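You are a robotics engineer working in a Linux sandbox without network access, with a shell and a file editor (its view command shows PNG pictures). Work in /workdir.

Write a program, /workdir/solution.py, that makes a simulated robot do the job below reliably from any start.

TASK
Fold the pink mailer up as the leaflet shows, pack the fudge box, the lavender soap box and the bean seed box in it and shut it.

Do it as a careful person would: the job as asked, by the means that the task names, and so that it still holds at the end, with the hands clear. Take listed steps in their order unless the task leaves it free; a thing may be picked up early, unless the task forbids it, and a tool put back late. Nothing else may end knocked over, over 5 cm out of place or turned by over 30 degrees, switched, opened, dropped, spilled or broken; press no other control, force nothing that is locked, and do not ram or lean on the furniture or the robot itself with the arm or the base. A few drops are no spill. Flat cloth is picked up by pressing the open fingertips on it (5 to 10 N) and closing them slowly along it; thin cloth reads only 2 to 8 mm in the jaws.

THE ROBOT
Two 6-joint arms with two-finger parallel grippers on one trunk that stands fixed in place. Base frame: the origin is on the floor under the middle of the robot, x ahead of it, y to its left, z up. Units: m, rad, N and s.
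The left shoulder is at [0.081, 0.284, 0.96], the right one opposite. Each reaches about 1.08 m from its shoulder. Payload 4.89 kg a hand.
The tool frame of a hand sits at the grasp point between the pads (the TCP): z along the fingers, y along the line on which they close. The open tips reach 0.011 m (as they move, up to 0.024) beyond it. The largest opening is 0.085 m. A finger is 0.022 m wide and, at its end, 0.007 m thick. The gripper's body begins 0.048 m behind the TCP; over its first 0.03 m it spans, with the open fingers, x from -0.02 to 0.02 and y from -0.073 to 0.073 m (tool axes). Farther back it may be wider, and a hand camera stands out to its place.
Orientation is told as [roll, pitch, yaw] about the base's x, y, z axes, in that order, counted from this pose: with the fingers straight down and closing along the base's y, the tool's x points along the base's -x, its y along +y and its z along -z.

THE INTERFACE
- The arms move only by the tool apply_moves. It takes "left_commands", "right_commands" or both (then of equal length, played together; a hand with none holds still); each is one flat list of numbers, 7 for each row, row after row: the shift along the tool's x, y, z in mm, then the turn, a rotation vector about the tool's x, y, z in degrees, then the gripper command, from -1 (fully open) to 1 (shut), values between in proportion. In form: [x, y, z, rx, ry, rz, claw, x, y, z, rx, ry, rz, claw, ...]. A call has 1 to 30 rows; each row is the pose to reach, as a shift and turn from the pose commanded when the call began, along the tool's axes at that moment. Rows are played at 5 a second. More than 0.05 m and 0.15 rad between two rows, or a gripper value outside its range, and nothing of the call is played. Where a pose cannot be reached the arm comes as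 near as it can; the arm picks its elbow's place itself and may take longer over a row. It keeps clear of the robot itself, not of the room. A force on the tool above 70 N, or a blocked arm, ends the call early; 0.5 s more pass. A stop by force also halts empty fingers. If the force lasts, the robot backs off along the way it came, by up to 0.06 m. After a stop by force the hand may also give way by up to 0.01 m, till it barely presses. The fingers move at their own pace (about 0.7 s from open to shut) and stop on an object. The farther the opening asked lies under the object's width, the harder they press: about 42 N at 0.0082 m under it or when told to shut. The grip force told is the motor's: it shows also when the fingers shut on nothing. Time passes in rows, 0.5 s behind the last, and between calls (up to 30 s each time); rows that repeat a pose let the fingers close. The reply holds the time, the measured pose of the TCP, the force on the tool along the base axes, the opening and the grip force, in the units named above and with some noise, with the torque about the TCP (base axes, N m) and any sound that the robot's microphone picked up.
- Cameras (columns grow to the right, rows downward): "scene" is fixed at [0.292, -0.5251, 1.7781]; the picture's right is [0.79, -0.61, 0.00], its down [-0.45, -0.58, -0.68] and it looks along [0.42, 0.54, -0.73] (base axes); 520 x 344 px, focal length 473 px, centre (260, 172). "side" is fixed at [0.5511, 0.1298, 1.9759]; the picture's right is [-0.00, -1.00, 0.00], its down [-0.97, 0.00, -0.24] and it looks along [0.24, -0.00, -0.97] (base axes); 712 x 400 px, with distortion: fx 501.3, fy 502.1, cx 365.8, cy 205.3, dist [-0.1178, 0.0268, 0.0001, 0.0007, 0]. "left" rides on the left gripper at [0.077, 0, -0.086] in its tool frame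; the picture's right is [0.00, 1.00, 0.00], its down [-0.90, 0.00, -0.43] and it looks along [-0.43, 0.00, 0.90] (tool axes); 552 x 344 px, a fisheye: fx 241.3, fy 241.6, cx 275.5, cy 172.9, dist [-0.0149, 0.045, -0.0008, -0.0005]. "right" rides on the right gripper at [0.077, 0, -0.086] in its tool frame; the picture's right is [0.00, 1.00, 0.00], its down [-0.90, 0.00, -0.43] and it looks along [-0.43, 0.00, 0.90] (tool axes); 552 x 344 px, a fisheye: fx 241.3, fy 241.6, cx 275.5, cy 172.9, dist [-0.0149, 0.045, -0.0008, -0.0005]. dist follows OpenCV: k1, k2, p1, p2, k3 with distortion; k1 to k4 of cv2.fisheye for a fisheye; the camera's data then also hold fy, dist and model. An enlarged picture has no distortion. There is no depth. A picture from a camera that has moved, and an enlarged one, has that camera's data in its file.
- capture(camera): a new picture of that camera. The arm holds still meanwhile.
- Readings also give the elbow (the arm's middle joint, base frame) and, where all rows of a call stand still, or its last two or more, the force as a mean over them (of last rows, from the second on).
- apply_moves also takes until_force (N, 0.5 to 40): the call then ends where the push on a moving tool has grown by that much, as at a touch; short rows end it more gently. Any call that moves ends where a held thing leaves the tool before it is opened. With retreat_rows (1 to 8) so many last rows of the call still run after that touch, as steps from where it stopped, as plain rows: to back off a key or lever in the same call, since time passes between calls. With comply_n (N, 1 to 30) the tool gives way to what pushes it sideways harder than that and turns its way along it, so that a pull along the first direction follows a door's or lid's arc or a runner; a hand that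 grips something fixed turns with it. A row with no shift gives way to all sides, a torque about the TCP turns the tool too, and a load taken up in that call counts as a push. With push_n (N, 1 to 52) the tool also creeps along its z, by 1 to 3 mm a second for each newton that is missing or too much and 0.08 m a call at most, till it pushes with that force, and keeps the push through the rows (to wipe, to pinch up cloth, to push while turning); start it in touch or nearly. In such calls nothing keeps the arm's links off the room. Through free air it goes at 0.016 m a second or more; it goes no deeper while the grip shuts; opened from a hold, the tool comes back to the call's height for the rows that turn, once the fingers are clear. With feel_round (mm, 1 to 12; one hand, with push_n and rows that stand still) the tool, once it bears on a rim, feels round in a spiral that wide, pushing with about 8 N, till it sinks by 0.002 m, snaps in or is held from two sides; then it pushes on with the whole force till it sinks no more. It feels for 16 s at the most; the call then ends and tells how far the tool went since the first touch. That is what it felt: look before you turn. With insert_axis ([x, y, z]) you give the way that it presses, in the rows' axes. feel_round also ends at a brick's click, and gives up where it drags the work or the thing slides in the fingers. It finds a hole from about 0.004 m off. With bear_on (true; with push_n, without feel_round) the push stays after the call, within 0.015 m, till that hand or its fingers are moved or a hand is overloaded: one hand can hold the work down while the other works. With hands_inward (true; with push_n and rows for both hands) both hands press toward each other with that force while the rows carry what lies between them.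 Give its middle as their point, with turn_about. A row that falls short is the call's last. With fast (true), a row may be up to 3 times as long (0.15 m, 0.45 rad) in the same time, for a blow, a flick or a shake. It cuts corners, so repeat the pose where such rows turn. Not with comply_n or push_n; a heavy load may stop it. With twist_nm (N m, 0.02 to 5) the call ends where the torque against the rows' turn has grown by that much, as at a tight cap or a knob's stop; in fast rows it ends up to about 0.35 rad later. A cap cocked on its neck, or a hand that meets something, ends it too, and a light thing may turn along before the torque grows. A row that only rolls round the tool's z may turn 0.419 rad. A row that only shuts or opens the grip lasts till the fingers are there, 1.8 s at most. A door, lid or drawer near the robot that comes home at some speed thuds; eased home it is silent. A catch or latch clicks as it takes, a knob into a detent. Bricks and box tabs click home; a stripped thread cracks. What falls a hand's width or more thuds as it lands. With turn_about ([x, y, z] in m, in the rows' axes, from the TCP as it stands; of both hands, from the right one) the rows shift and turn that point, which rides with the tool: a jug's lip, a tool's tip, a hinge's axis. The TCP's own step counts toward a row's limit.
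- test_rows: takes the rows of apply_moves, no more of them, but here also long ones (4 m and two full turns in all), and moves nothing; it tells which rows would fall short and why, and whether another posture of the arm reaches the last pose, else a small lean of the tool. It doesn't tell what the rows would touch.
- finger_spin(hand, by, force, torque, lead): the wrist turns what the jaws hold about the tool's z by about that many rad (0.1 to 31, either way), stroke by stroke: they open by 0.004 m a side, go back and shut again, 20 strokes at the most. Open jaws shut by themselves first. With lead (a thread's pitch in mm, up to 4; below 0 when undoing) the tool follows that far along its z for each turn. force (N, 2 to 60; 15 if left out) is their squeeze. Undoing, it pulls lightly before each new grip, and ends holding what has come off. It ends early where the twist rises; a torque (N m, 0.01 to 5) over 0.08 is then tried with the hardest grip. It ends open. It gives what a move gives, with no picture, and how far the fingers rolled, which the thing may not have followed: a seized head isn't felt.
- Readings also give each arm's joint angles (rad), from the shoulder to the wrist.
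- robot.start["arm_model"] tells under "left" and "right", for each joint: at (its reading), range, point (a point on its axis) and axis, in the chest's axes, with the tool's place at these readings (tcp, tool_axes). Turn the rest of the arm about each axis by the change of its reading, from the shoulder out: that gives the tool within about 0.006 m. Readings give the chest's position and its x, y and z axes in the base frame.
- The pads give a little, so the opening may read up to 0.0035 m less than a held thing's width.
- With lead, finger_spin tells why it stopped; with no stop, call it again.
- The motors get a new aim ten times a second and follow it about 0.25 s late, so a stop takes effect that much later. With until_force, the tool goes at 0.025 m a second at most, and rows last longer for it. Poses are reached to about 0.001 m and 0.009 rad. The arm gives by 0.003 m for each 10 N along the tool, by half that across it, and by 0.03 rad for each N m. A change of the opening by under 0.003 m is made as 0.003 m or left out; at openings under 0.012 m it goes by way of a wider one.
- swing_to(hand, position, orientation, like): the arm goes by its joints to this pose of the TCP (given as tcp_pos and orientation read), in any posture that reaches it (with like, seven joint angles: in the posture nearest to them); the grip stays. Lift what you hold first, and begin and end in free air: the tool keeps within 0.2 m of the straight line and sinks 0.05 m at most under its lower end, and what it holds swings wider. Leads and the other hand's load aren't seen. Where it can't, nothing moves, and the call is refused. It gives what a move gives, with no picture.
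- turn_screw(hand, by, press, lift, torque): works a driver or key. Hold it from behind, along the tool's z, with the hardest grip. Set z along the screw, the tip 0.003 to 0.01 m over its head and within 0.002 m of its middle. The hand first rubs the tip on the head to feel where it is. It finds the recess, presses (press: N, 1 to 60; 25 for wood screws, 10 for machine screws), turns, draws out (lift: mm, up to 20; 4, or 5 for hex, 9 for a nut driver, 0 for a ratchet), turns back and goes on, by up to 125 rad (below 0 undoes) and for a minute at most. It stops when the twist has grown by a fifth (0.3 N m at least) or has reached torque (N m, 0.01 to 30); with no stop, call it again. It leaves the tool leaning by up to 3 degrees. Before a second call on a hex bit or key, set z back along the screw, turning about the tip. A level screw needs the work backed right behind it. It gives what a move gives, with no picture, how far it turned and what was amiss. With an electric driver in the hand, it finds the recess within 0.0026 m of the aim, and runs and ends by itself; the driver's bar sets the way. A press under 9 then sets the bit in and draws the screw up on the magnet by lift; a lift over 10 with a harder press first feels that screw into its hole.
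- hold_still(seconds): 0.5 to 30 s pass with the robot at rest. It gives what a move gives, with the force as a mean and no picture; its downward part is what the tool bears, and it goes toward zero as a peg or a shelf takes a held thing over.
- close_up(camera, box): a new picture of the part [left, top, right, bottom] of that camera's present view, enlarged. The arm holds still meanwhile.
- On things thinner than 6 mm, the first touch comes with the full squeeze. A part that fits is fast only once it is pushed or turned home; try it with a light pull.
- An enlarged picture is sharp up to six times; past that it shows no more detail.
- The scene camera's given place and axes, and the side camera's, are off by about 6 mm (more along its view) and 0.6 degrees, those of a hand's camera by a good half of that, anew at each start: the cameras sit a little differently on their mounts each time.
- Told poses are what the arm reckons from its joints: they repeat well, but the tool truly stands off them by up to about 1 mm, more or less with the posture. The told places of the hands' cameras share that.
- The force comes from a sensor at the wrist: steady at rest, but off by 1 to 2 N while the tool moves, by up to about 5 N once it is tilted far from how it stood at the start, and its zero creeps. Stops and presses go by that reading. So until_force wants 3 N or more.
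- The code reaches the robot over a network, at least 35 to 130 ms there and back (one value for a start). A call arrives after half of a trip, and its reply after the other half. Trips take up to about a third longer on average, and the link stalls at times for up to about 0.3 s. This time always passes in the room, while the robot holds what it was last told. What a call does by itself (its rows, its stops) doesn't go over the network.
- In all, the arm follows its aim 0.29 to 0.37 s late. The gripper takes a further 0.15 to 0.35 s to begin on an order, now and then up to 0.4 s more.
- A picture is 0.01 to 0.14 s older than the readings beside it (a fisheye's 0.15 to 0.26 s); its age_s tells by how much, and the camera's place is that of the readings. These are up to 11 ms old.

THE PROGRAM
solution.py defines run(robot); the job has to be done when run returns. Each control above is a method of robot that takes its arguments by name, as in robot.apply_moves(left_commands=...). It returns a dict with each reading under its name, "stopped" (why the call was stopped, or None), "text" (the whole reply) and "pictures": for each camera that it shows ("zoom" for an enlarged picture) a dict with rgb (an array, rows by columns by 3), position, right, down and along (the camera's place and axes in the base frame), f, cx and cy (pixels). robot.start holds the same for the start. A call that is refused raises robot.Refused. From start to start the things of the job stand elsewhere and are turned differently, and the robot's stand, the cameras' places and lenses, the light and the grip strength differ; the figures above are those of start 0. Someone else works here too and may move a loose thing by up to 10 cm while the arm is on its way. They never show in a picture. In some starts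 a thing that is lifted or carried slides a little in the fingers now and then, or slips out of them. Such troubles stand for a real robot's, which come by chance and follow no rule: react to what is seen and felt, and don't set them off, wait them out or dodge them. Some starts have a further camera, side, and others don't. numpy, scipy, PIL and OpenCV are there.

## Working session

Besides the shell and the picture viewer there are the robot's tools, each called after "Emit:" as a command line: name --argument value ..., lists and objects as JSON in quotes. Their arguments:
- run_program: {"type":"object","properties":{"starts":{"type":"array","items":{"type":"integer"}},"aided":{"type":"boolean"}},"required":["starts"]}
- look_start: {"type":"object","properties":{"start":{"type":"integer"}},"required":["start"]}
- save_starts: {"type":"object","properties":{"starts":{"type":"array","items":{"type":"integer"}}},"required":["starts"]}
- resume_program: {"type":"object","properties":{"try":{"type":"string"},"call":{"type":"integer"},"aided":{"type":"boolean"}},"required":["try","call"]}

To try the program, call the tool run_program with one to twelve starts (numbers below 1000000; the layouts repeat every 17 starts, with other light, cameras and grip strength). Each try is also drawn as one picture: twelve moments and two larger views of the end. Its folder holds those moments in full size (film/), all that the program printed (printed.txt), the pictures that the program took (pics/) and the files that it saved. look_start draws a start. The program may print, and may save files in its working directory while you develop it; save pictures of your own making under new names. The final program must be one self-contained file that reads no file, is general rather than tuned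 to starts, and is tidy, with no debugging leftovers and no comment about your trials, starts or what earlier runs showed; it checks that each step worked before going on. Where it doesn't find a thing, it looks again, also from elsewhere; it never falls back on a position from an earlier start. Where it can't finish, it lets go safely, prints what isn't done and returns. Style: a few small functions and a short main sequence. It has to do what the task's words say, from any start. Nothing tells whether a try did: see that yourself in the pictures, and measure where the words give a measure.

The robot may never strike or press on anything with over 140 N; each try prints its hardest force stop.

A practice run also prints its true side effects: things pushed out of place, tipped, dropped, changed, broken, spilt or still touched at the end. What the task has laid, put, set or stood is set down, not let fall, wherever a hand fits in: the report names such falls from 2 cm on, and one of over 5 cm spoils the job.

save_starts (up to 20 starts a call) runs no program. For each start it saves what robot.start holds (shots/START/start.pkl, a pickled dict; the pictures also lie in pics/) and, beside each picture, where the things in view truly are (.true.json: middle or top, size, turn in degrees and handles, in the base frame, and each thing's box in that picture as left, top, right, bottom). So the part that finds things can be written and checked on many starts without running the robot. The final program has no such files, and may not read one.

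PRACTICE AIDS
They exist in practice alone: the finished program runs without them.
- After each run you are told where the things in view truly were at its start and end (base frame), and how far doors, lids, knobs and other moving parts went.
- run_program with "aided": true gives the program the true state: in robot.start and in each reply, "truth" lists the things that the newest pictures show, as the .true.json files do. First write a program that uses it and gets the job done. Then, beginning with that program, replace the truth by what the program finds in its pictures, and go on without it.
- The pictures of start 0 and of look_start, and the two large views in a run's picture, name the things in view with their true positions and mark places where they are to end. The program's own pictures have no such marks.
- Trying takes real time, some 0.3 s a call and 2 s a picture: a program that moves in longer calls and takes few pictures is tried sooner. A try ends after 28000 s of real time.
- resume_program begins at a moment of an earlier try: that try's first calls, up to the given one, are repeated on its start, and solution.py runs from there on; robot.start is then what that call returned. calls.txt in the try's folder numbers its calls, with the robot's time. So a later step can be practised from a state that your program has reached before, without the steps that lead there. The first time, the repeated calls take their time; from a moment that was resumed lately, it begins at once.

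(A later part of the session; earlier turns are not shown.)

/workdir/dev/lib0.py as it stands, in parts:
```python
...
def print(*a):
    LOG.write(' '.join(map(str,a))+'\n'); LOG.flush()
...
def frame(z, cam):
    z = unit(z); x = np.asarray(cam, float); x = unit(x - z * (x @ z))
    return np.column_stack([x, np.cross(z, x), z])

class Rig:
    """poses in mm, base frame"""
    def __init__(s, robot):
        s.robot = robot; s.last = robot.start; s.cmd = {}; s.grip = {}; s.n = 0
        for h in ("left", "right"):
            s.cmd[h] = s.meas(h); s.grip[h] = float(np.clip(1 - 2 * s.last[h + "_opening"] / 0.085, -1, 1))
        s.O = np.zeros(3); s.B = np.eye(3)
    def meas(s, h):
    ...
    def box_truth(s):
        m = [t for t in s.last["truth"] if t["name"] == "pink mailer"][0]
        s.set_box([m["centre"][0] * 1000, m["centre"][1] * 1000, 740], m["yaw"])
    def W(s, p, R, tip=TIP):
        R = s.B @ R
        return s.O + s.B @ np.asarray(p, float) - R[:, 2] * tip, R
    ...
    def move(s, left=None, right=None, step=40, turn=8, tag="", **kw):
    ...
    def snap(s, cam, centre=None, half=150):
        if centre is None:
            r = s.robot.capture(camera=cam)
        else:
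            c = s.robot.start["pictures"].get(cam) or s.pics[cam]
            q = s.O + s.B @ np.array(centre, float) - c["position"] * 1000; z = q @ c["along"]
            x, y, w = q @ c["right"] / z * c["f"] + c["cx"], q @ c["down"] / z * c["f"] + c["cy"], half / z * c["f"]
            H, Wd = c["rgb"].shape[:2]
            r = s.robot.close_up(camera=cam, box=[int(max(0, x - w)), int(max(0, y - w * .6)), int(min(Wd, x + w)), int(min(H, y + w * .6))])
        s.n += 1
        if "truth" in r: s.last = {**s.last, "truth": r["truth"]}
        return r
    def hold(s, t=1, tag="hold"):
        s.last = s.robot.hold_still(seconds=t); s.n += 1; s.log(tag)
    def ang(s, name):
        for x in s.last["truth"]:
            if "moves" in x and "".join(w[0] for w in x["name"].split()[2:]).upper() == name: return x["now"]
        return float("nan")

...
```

View /workdir/my/m.png

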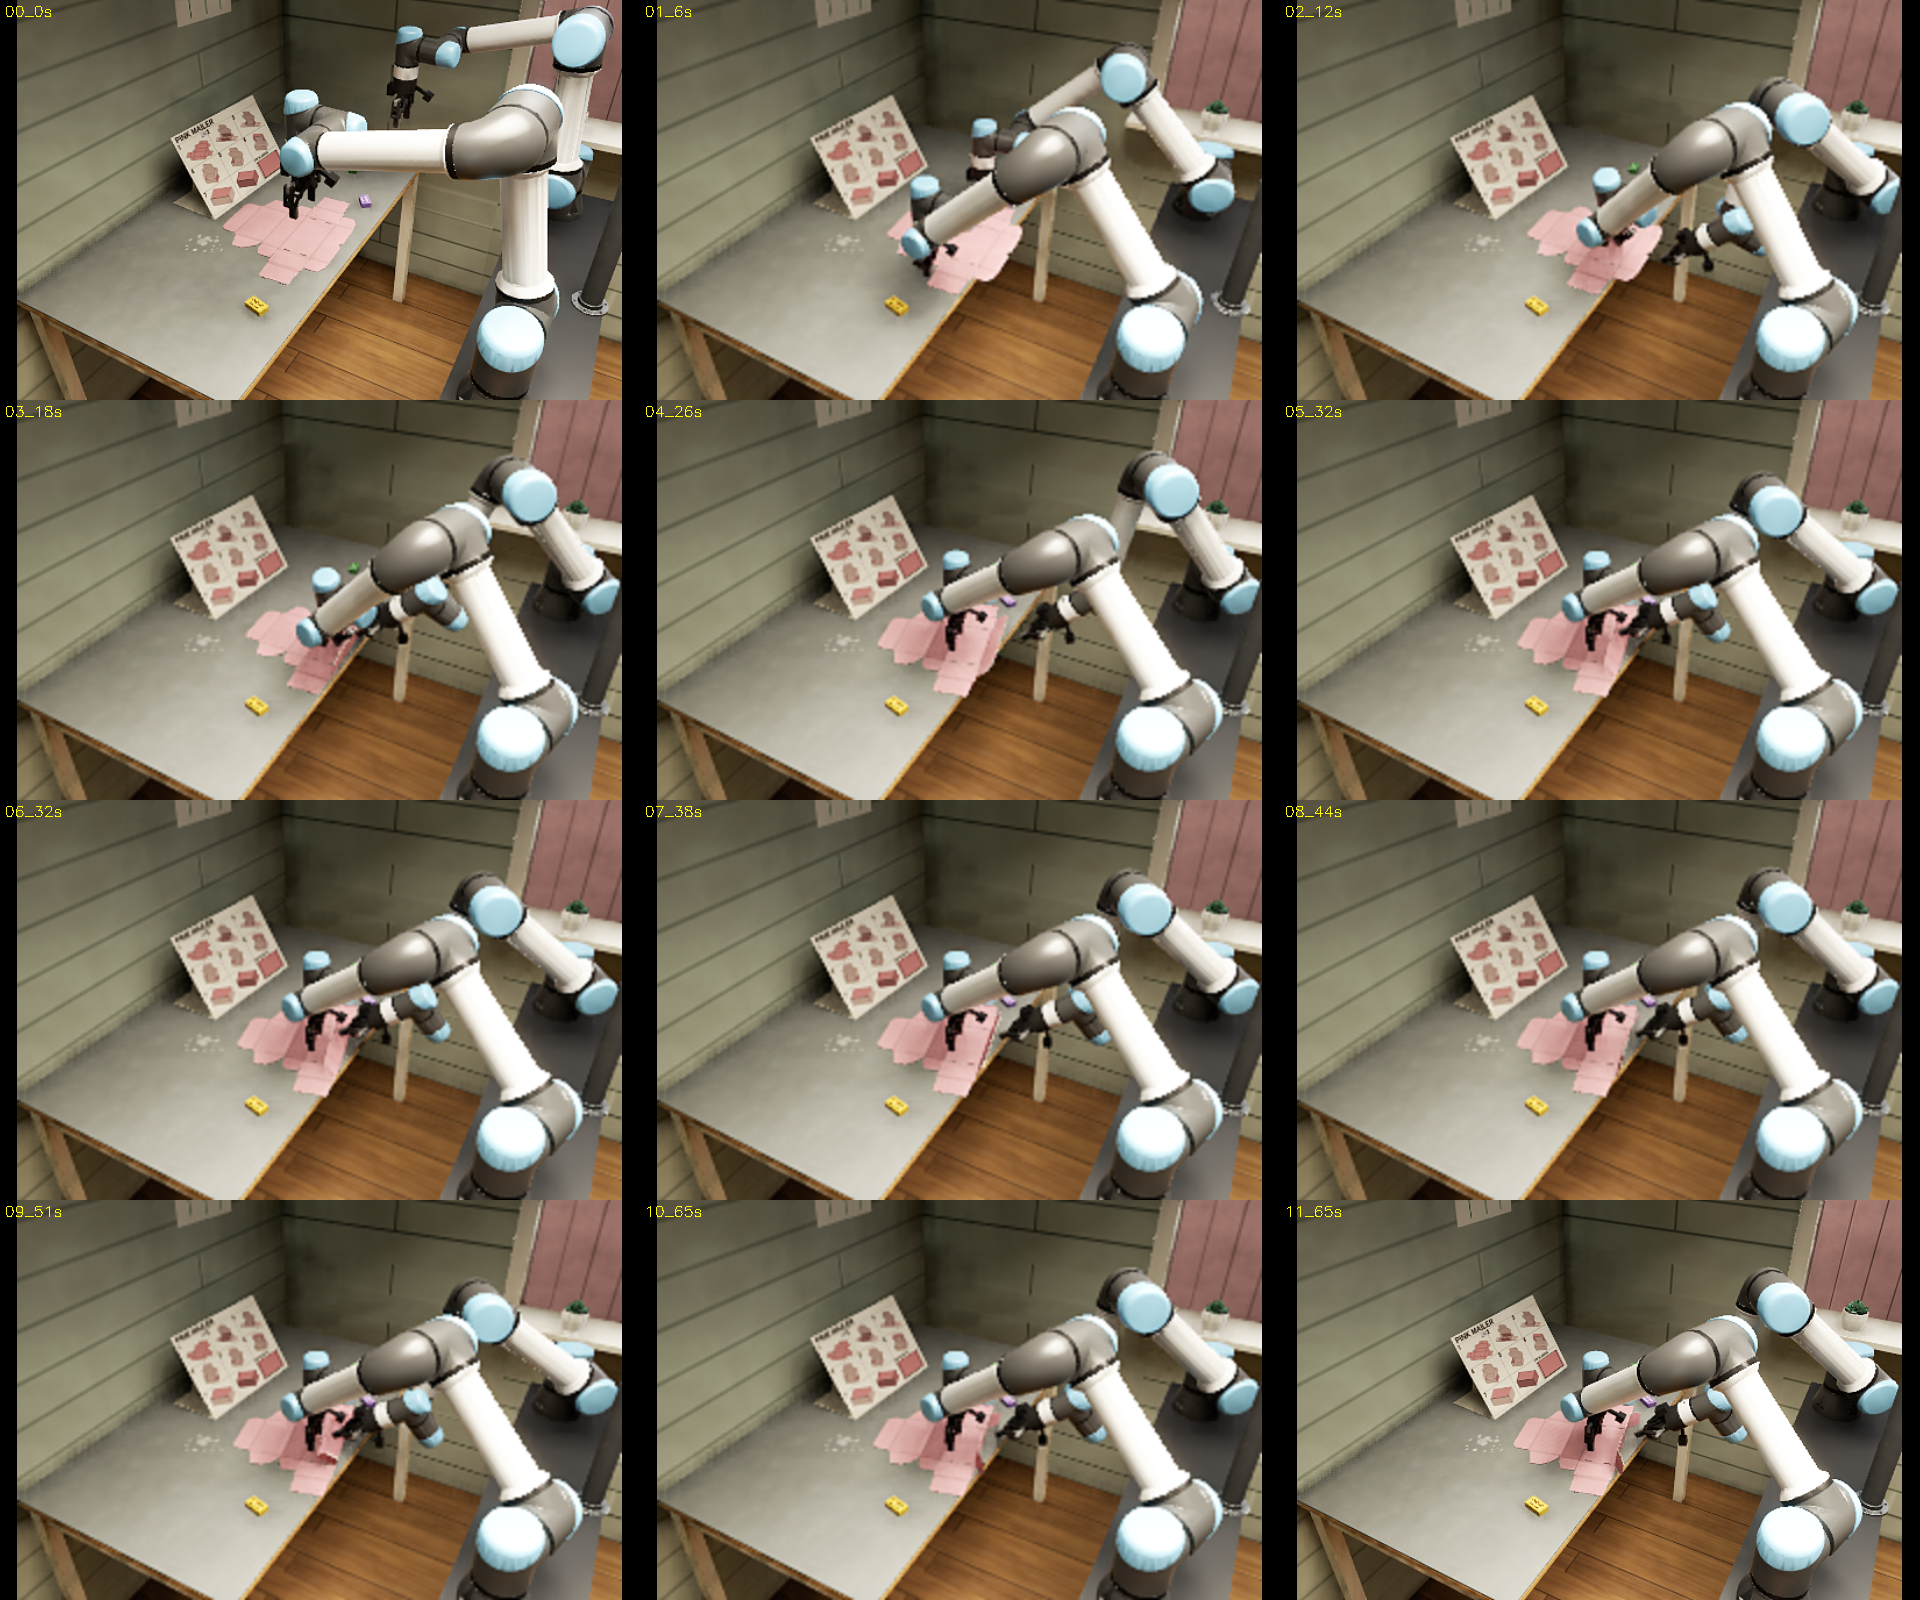

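```bash
cd /workdir/dev; python3 - <<'E'
s=open('lib0.py').read()
s=s.replace('''            c = s.robot.start["pictures"].get(cam) or s.pics[cam]
''','''            if cam not in s.pics: s.pics[cam] = s.robot.capture(camera=cam)["pictures"][cam]
            c = s.pics[cam]
''').replace("s.O = np.zeros(3); s.B","s.pics = dict(robot.start.get('pictures') or {}); s.O = np.zeros(3); s.B")
open('lib0.py','w').write(s)
E
cat > e11.py <<'E'
def main(robot):
    g = Rig(robot); g.box_truth()
    def RP(phi):
        s,c=np.sin(np.radians(phi)),np.cos(np.radians(phi)); return frame([0,s,-c],[0,-c,-s])
    def under(a,phi,r=54,u=0):
        R=RP(phi); ar=np.radians(a); rad=np.array([0,-np.cos(ar),np.sin(ar)]); nrm=np.array([0,-np.sin(ar),-np.cos(ar)])
        off=1.4+max(0,(62.3-r)*np.tan(np.radians(90-phi-a))) if a<90-phi else 1.4
        c=np.array([u+18,-54,1.4])+rad*r+nrm*off
        return g.W(c+11*R[:,0],R)
    RO=frame([0,0,-1],[0,-1,0])
    g.move(left=[(*g.W([0,35,50],RO,11),-1),g.W([0,35,5],RO,11)], right=[g.W([20,-150,-25],RP(55))])
    g.move(left=[g.W([0,35,-11],RO,11)], right=[under(-8,55)], step=5, tag="press")
    def go(*A,phi=55):
        g.move(right=[under(a,phi) for a in A], step=8, tag=f"to {A[-1]}")
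        ft()
    def ft():
        a=np.radians(g.ang("FW")); F=g.B.T@g.last["right_contact_force"]-[0.8,-1.9,-0.3]; print("     Ft %.1f"%-(F@[0,np.sin(a),np.cos(a)]))
    go(10,30,50,70,90)
    for t in (1,3,10,16): g.hold(t); ft()
    go(70,50,30); g.hold(3)
    for k in range(3): go(50,70,90); go(70,50,30)
    go(50,70,90,110,130); g.hold(20); ft(); go(110,90,70,55); g.hold(5)
    go(70,90); g.hold(1); ft(); go(70,55)
    # ear
    a=np.radians(g.ang("FW")); rad=np.array([0,-np.cos(a),np.sin(a)]); nin=np.array([0,np.sin(a),np.cos(a)]); U=np.array([1.,0,0])
    R=frame(-rad,[0,-1,0])
    def ear(gam,d=36,r=36):
        c,s=np.cos(np.radians(gam)),np.sin(np.radians(gam)); e=U*c+nin*s; o=U*s-nin*c
        return g.W(np.array([94.8,-54,1.4])+rad*r+e*d+o*(1.4+11*abs(c)+10*abs(s)),R)
    g.move(right=[g.W([60,-140,60],RP(45)),ear(-25),ear(-5)])
    g.move(left=[g.W([0,35,30],RO,11),g.W([-60,35,30],RO,11),g.W([-60,35,5],RO,11)]); g.move(left=[g.W([-60,35,-11],RO,11)],step=5)
    for A in ((10,25,40),(55,70,85),(100,115),(130,145)):
        g.move(right=[ear(x) for x in A],step=8,tag=f"ear {A[-1]}")
    g.snap("side",[40,0,30],200)
    g.move(right=[ear(x) for x in (120,100,80,60,40)],step=12,tag="back")
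    g.move(right=[ear(40,r=120)],left=[g.W([-60,35,100],RO,11),g.W([-330,0,150],RO,11)])
    g.snap("side",[0,0,30],200)
    RH=frame([-1,0.3,0],[0,-1,0]); g.move(right=[g.W([0,100,200],frame([-1,0.3,-1],[0,-1,0])),g.W([0,100,200],RH)],tag="pose x"); g.snap("side",[80,70,200],170)
    RH=frame([-1,0.3,0],[0,0,1]); g.move(right=[g.W([0,100,200],RH)],tag="pose y"); g.snap("side",[80,70,200],170)
    print(g.last["right_tcp_pos"],g.last["right_orientation"])
    g.move(right=[(*g.W([0,100,200],RH),-1)]*3,tag="open"); g.snap("side",[80,70,200],170)
E
./mk lib0.py e11.py
```

```text
(no output)
```

Emit:
resume_program --try "013_start10" --call 3 --aided true

```text
start 10: the program ran to its end; ended at 139 s after 40 calls; force stops 0; side effects: none; picture: runs/015_start10/film.png
truly, at the start (base frame, m): pink mailer middle [0.731, 0.028, 0.741], turned -87.0 degrees; fudge box middle [0.695, 0.374, 0.749], turned 166.0 degrees; pink mailer inside top [0.735, 0.028, 0.743], turned -87.0 degrees; lavender soap box middle [0.653, -0.233, 0.749], turned 126.0 degrees; bean seed box middle [0.785, -0.421, 0.749], turned -78.0 degrees; pink mailer left inner wall middle [0.721, 0.227, 0.741], turned to 0.0 degrees (shut 90.0, open 0.0); pink mailer left front ear middle [0.641, 0.142, 0.741], turned to -0.0 degrees (shut 90.0, open 0.0); pink mailer left wall top middle [0.722, 0.192, 0.741], turned to 0.0 degrees (shut 90.0, open 0.0); pink mailer left outer wall middle [0.724, 0.158, 0.741], turned to -0.0 degrees (shut 90.0, open 0.0); pink mailer left back ear middle [0.809, 0.151, 0.741], turned to 0.0 degrees (shut 90.0, open 0.0); pink mailer front wall middle [0.646, 0.023, 0.741], turned to 0.0 degrees (shut 90.0, open 0.0); pink mailer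 right inner wall middle [0.742, -0.171, 0.741], turned to 0.0 degrees (shut 90.0, open 0.0); pink mailer right front ear middle [0.654, -0.095, 0.741], turned to -0.0 degrees (shut 90.0, open 0.0); pink mailer right wall top middle [0.74, -0.137, 0.741], turned to 0.0 degrees (shut 90.0, open 0.0); pink mailer right outer wall middle [0.738, -0.102, 0.741], turned to -0.0 degrees (shut 90.0, open 0.0); pink mailer back wall middle [0.817, 0.032, 0.741], turned to -0.0 degrees (shut 90.0, open 0.0)
truly, at the end (base frame, m): pink mailer middle [0.64, 0.023, 0.742], turned -87.0 degrees; fudge box middle [0.695, 0.374, 0.749], turned 166.0 degrees; pink mailer inside top [0.644, 0.023, 0.743], turned -87.0 degrees; lavender soap box middle [0.644, -0.24, 0.749], turned 146.0 degrees; bean seed box middle [0.785, -0.421, 0.749], turned -78.0 degrees; pink mailer back wall middle [0.726, 0.028, 0.742], turned to 0.0 degrees (shut 90.0, open 0.0); pink mailer left inner wall middle [0.629, 0.222, 0.742], turned to 0.0 degrees (shut 90.0, open 0.0); pink mailer lid middle [0.809, 0.033, 0.742], turned to -0.0 degrees (shut 90.0, open 0.0); pink mailer right back ear middle [0.731, -0.091, 0.742], turned to 0.0 degrees (shut 90.0, open 0.0); pink mailer right front ear middle [0.601, -0.081, 0.778], turned to 73.0 degrees (shut 90.0, open 0.0); pink mailer right lid wing middle [0.816, -0.077, 0.742], turned to 0.0 degrees (shut 90.0, open 0.0); pink mailer left wall top middle [0.631, 0.188, 0.742], turned to -0.0 degrees (shut 90.0, open 0.0); pink mailer front wall middle [0.574, 0.02, 0.77], turned to 67.6 degrees (shut 90.0, open 0.0); pink mailer right outer wall middle [0.647, -0.107, 0.742], turned to 0.0 degrees (shut 90.0, open 0.0); pink mailer left back ear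 middle [0.717, 0.146, 0.742], turned to 0.0 degrees (shut 90.0, open 0.0); pink mailer left lid wing middle [0.803, 0.143, 0.742], turned to 0.0 degrees (shut 90.0, open 0.0)
truly, parts that move: pink mailer left inner wall turns from 90 (shut) to 0 (open) degrees: 0 at the start, 0 to 0 on the way, 0 at the end; pink mailer left front ear turns from 90 (shut) to 0 (open) degrees: -0 at the start, -0 to -0 on the way, 0 at the end; pink mailer left wall top turns from 90 (shut) to 0 (open) degrees: 0 at the start, -0.1 to 0 on the way, -0 at the end; pink mailer left outer wall turns from 90 (shut) to 0 (open) degrees: -0 at the start, -0 to -0 on the way, 0 at the end; pink mailer left back ear turns from 90 (shut) to 0 (open) degrees: 0 at the start, 0 to 0 on the way, 0 at the end; pink mailer front wall turns from 90 (shut) to 0 (open) degrees: 0 at the start, 0 to 128.5 on the way, 67.6 at the end; pink mailer right inner wall turns from 90 (shut) to 0 (open) degrees: 0 at the start, 0 to 0 on the way, 0 at the end; pink mailer right front ear turns from 90 (shut) to 0 (open) degrees: -0 at the start, -0 to 141.2 on the way, 73 at the end
```

```bash
cd /workdir; dev/last 200
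```

```text
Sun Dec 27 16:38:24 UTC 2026
runs/015_start10
#1  t=11/17 | l [-0.2 34.4 -8. ] e[-0.2 -0.6  0. ] F[0.  0.1 0.3] op84.7 | r [  20.3 -150.1  -25.7] e[ 0.2 -0.  -0.6] F[ 1.  -2.2  0.2] | box[0. 0. 2.] yaw-87.0 tilt0 
#2 press t=13/22 | l [  0.1  34.5 -10.2] e[ 0.2 -0.7 13.8] F[-4.6 -8.1 30. ] op85.5 | r [  18.2 -112.8  -23.9] e[ 0.1 -0.3  0.3] F[ 0.7 -3.2 -0.3] | box[0. 0. 1.] yaw-87.0 tilt0 
#3 to 90 t=17/32 | r [ 17.8 -62.2  46.1] e[-0.3 -0.5 -0.2] F[ 0.9 -6.4 -2.7] | box[ 1.  -0.1  1. ] yaw-87.0 tilt0 FW=89
     Ft 4.5
#4 hold t=18/36 | l [  0.5  35.2 -10.1] e[ 0.5  0.1 13.9] F[-2.1 -6.  29. ] op85.5 | r [ 17.8 -62.   46.2] e[-0.2 -0.3 -0.1] F[ 0.8 -6.1 -2.6] | box[1.1 0.9 1. ] yaw-87.0 tilt0 FW=89
     Ft 4.3
#5 hold t=22/43 | l [  0.6  35.5 -10.1] e[ 0.6  0.3 13.9] F[-2.1 -5.4 28.8] op85.5 | r [ 17.8 -61.8  46.2] e[-0.2 -0.1 -0.1] F[ 1.  -5.7 -2.5] | box[1.1 0.9 1. ] yaw-87.0 tilt0 FW=89
     Ft 3.8
#6 hold t=33/64 | l [ 0.7 35.9 -9.9] e[ 0.8  0.7 14.1] F[-1.2 -4.  28.6] op85.5 | r [ 18.  -62.1  46.2] e[-0.1 -0.4 -0.2] F[ 0.4 -5.1 -1. ] | box[1.1 0.9 1. ] yaw-87.0 tilt0 FW=88
     Ft 3.3
#7 hold t=49/90 | l [  0.8  36.3 -10. ] e[ 0.9  1.1 14. ] F[-0.8 -3.1 28.3] op85.5 | r [ 18.  -62.1  46.2] e[-0.1 -0.4 -0.2] F[ 1.  -5.4 -0.8] | box[1.1 1.9 1. ] yaw-87.0 tilt0 FW=88
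     Ft 3.5
#8 to 30 t=52/95 | r [  18.2 -108.    17.2] e[ 0.1  0.2 -0.3] F[ 1.  -2.7 -0.2] | box[1.1 1.9 1. ] yaw-87.0 tilt0 FW=51
     Ft 0.5
#9 hold t=56/99 | l [  0.8  36.3 -10. ] e[ 0.9  1.1 14. ] F[-0.9 -3.2 28. ] op85.5 | r [  18.2 -108.1   17.1] e[ 0.1  0.1 -0.4] F[ 0.9 -2.7 -0.7] | box[1.1 1.9 1. ] yaw-87.0 tilt0 FW=51
#10 to 90 t=58/105 | r [ 17.8 -62.4  45.9] e[-0.3 -0.7 -0.4] F[ 1.3 -6.3 -1.3] | box[1.1 1.9 1. ] yaw-87.0 tilt0 FW=88
     Ft 4.4
#11 to 30 t=61/109 | r [  17.7 -108.2   17. ] e[-0.4 -0.  -0.5] F[ 0.9 -2.4  0. ] | box[1.1 1.9 1. ] yaw-87.0 tilt0 FW=51
     Ft 0.2
#12 to 90 t=63/114 | r [ 18.  -62.6  45.8] e[-0.1 -0.8 -0.5] F[ 0.5 -5.9 -1.9] | box[1.1 1.9 1. ] yaw-87.0 tilt0 FW=87
     Ft 4.1
#13 to 30 t=66/119 | r [  17.9 -108.4   17.6] e[-0.1 -0.2  0.1] F[ 0.8 -1.7 -0.5] | box[1.1 1.9 1. ] yaw-87.0 tilt0 FW=51
     Ft 0.0
#14 to 90 t=68/123 | r [ 17.7 -62.2  45.7] e[-0.4 -0.4 -0.6] F[ 1.  -5.7 -2.4] | box[1.1 1.9 1. ] yaw-87.0 tilt0 FW=88
     Ft 3.8
#15 to 30 t=71/129 | r [  18.3 -107.9   17.7] e[0.3 0.3 0.2] F[ 0.6 -2.2 -0.2] | box[1.1 1.9 1. ] yaw-87.0 tilt0 FW=51
     Ft 0.2
#16 to 130 t=75/138 | r [ 17.9 -28.1  35.4] e[-0.2 -1.4  0.9] F[ 1.6 -7.1  2.9] | box[1.1 1.9 1. ] yaw-87.0 tilt0 FW=128
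     Ft 6.1
#17 hold t=95/175 | l [  0.7  36.9 -10.1] e[ 0.7  1.7 13.9] F[-0.6 -1.5 27.6] op85.8 | r [ 17.9 -27.7  35.4] e[-0.2 -1.   0.8] F[ 1.5 -5.8  2.7] | box[1.1 1.9 1. ] yaw-87.0 tilt0 FW=128
     Ft 4.9
#18 to 55 t=98/182 | r [ 18.  -92.7  35.8] e[-0.1 -0.2  0. ] F[ 0.7 -1.8 -0.6] | box[1.1 1.9 1. ] yaw-87.0 tilt0 FW=76
     Ft 0.0
#19 hold t=104/192 | l [  0.7  37.  -10.1] e[ 0.7  1.8 13.9] F[-1.  -1.8 27.7] op85.8 | r [ 18.  -92.6  35.7] e[-0.  -0.1 -0.1] F[ 0.6 -2.2 -0.7] | box[1.1 1.9 1. ] yaw-87.0 tilt0 FW=76
#20 to 90 t=106/197 | r [ 17.8 -62.2  46.3] e[-0.3 -0.5 -0.1] F[ 1.5 -3.4 -1.3] | box[1.1 1.9 1. ] yaw-87.0 tilt0 FW=87
     Ft 1.5
#21 hold t=108/199 | l [  0.7  37.  -10.1] e[ 0.7  1.8 13.9] F[-0.9 -1.4 27.8] op85.8 | r [ 17.7 -62.3  46.2] e[-0.4 -0.6 -0.2] F[ 1.3 -3.3 -0.9] | box[1.1 1.9 1. ] yaw-87.0 tilt0 FW=87
     Ft 1.4
#22 to 55 t=109/203 | r [ 18.1 -92.4  35.5] e[ 0.1  0.1 -0.3] F[ 0.8 -1.3 -0.5] | box[1.1 1.9 1. ] yaw-87.0 tilt0 FW=76
     Ft -0.5
#23  t=112/208 | r [129.6 -78.4  32.2] e[-0.   0.2 -0.2] F[ 0.1 -0.9 -0.5] | box[1.1 1.9 1. ] yaw-87.0 tilt0 FW=76
#24  t=113/212 | l [-60.3  34.9  -7.5] e[-0.3 -0.1  0.5] F[0.3 0.3 0.4] op84.7 | box[1.1 0.9 2. ] yaw-87.0 tilt0 FW=76
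#25  t=115/214 | l [-60.1  35.3 -10.3] e[-0.   0.2 13.7] F[-4.6 -8.7 30.8] op85.5 | box[1.1 0.9 1. ] yaw-87.0 tilt0 FW=76
#26 ear 40 t=117/219 | r [133.5 -52.8  38.3] e[ 0.5 -0.5 -0.6] F[ 0.2 -2.2 -1.2] | box[1.1 1.9 1. ] yaw-87.0 tilt0 RFE=19 FW=89
#27 ear 85 t=119/223 | r [110.5 -29.7  44.4] e[ 0.1 -0.8 -0.3] F[ 2.1 -1.7 -1.1] | box[1.1 1.9 1. ] yaw-87.0 tilt0 RFE=88 FW=90
#28 ear 115 t=122/229 | r [ 93.1 -24.6  44.9] e[-0.3  0.1 -0.8] F[ 2.  -0.8  0.2] | box[1.1 1.9 1. ] yaw-87.0 tilt0 RFE=121 FW=78
#29 ear 145 t=123/233 | r [ 74.8 -29.1  43.1] e[ 0.   0.7 -1.4] F[ 1.7 -0.5 -0.1] | box[1.1 1.9 1. ] yaw-87.0 tilt0 RFE=141 FW=71
#31 back t=126/240 | r [132.8 -51.7  38.4] e[-0.2  0.5 -0.5] F[-0.3 -0.3 -0.9] | box[1.1 1.9 1. ] yaw-87.0 tilt0 RFE=73 FW=68
#32  t=130/244 | l [-330.     0.7  137.4] e[0.1 0.7 0.4] F[-0.  -0.1 -0.3] op84.7 | r [132.8 -72.5 120. ] e[-0.1 -0.  -0.5] F[ 0.3 -0.9 -1.2] | box[1.1 1.9 2. ] yaw-87.0 tilt0 RFE=73 FW=68
#34 pose x t=133/249 | r [  0.3 100.8 198.6] e[ 0.3  0.8 -1.2] F[-1.1 -0.9  0.6] | box[1.1 1.9 2. ] yaw-87.0 tilt0 RFE=73 FW=68
#36 pose y t=136/254 | r [  0.1 100.7 197.8] e[ 0.2  0.8 -1.6] F[-0.8 -0.7 -0.1] | box[1.1 1.9 2. ] yaw-87.0 tilt0 RFE=73 FW=68
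[0.733, 0.0058, 0.9384] [0.26, 1.546, -1.547]
#38 open t=139/257 | r [  0.2 100.8 198.1] e[ 0.2  0.9 -1.3] F[-1.  -1.1 -0.1] op85.1 | box[1.1 1.9 2. ] yaw-87.0 tilt0 RFE=73 FW=68
046_side.png 047_zoom.png 051_zoom.png 054_zoom.png 056_zoom.png 058_zoom.png 
```

```bash
cd /workdir; python3 dev/mont 015 3 1.0 047 051 054 056 058
```

```text
(796, 2136, 3)
```

View /workdir/my/m.png

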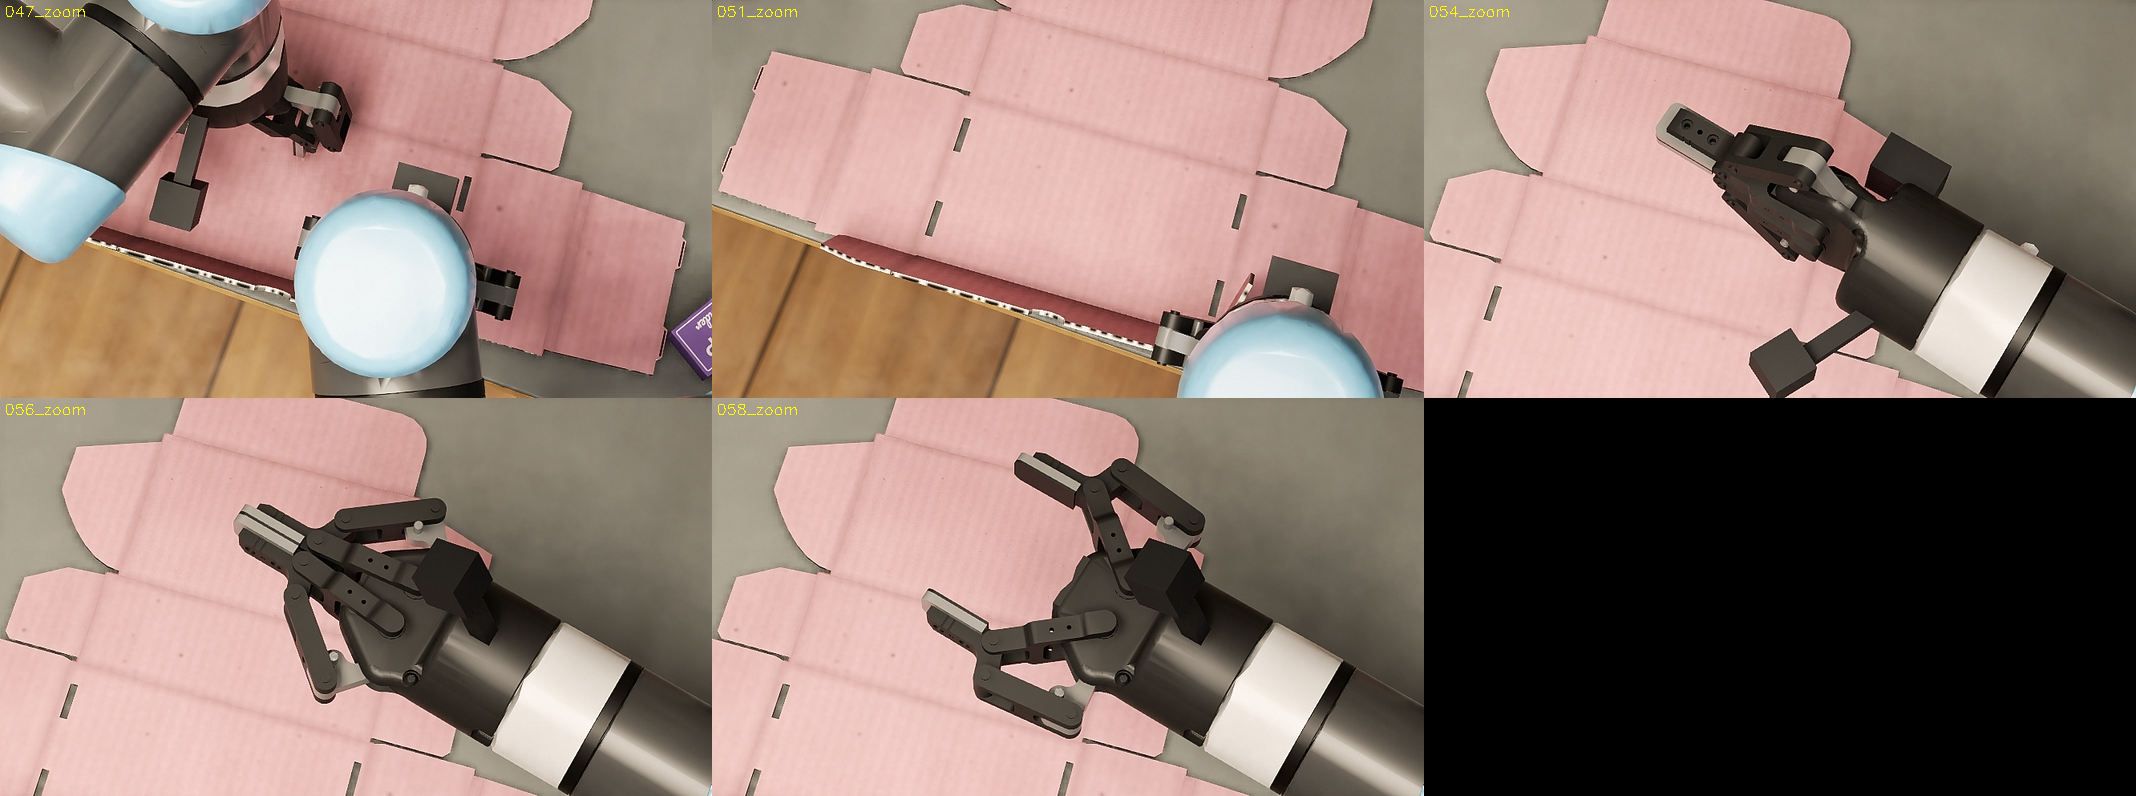

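```bash
cd /workdir; cat dev/cam.py; cat runs/015_start10/pics/056_zoom.json; python3 - <<'E'
import sys; sys.path.insert(0,'dev')
import numpy as np, cv2, json
from scipy.spatial.transform import Rotation as Rot
from cam import project
def unit(v): v=np.array(v,float); return v/np.linalg.norm(v)
def frame(z,cam):
    z=unit(z); x=np.array(cam,float); x=unit(x-z*(x@z)); return np.column_stack([x,np.cross(z,x),z])
B=Rot.from_euler('z',-87,degrees=True).as_matrix()
tcp=np.array([0.733,0.0058,0.9384])
out=[]
for n,cam,ax in (('054',[0,-1,0],0),('056',[0,0,1],1),('058',[0,0,1],1)):
    R=B@frame([-1,0.3,0],cam)
    c=json.load(open(f'runs/015_start10/pics/{n}_zoom.json')); im=cv2.imread(f'runs/015_start10/pics/{n}_zoom.png')
    S=2.5; z=np.arange(-240,40,1/S); y=np.arange(-100,100,1/S)
    Z,Y=np.meshgrid(z,y); P=tcp+(Z[...,None]*R[:,2]+Y[...,None]*R[:,ax])/1000
    q=(P-np.array(c['position'])); zz=q@np.array(c['along']); px=q@np.array(c['right'])/zz*c['f']+c['cx']; py=q@np.array(c['down'])/zz*c['f']+c['cy']
    o=cv2.remap(im,px.astype('f4'),py.astype('f4'),cv2.INTER_CUBIC); o=(255*(o/255)**0.6).astype('u1')
    for t in range(-240,40,20):
        cv2.line(o,(int((t+240)*S),0),(int((t+240)*S),500),(255,255,0),1); cv2.putText(o,str(t),(int((t+240)*S)+2,12),0,0.4,(0,0,0))
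    for t in range(-100,100,20):
        cv2.line(o,(0,int((t+100)*S)),(700,int((t+100)*S)),(255,255,0),1); cv2.putText(o,str(t),(670,int((t+100)*S)-2),0,0.4,(0,0,0))
    out.append(o)
cv2.imwrite('my/grip.png',np.hstack(out))
E
```

```text
import numpy as np, cv2
def project(c, P):
    q = np.asarray(P, float) - c["position"]; z = q @ c["along"]
    z = np.where(z > 1e-6, z, np.nan) if c.get("model") != "fisheye" else z
    a, b = q @ c["right"], q @ c["down"]
    if c.get("model") == "fisheye":
        r = np.hypot(a, b) + 1e-12; t = np.arctan2(r, z); k = c["dist"]
        td = t * (1 + k[0]*t**2 + k[1]*t**4 + k[2]*t**6 + k[3]*t**8)
        x, y = a / r * td, b / r * td
    else:
        x, y = a / z, b / z
        if c.get("model") == "radial":
            k1, k2, p1, p2, k3 = c["dist"]; r2 = x*x + y*y; g = 1 + k1*r2 + k2*r2**2 + k3*r2**3
            x, y = x*g + 2*p1*x*y + p2*(r2 + 2*x*x), y*g + p1*(r2 + 2*y*y) + 2*p2*x*y
    return np.stack([x * c["f"] + c["cx"], y * c.get("fy", c["f"]) + c["cy"]], -1)
def ortho(c, xs, ys, z):
    X, Y = np.meshgrid(xs, ys, indexing="ij")
    uv = np.nan_to_num(project(c, np.stack([X, Y, np.full_like(X, z)], -1)), nan=-9).astype("f4")
    return cv2.remap(c["rgb"], uv[..., 0], uv[..., 1], cv2.INTER_LINEAR)
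{"position": [0.3972, -0.097, 1.8124], "right": [0.3249, -0.9457, 0.0], "down": [-0.8704, -0.299, -0.3912], "along": [0.37, 0.1271, -0.9203], "f": 1780.2, "cx": 242.2, "cy": 96.4, "age_s": 0.019}
```

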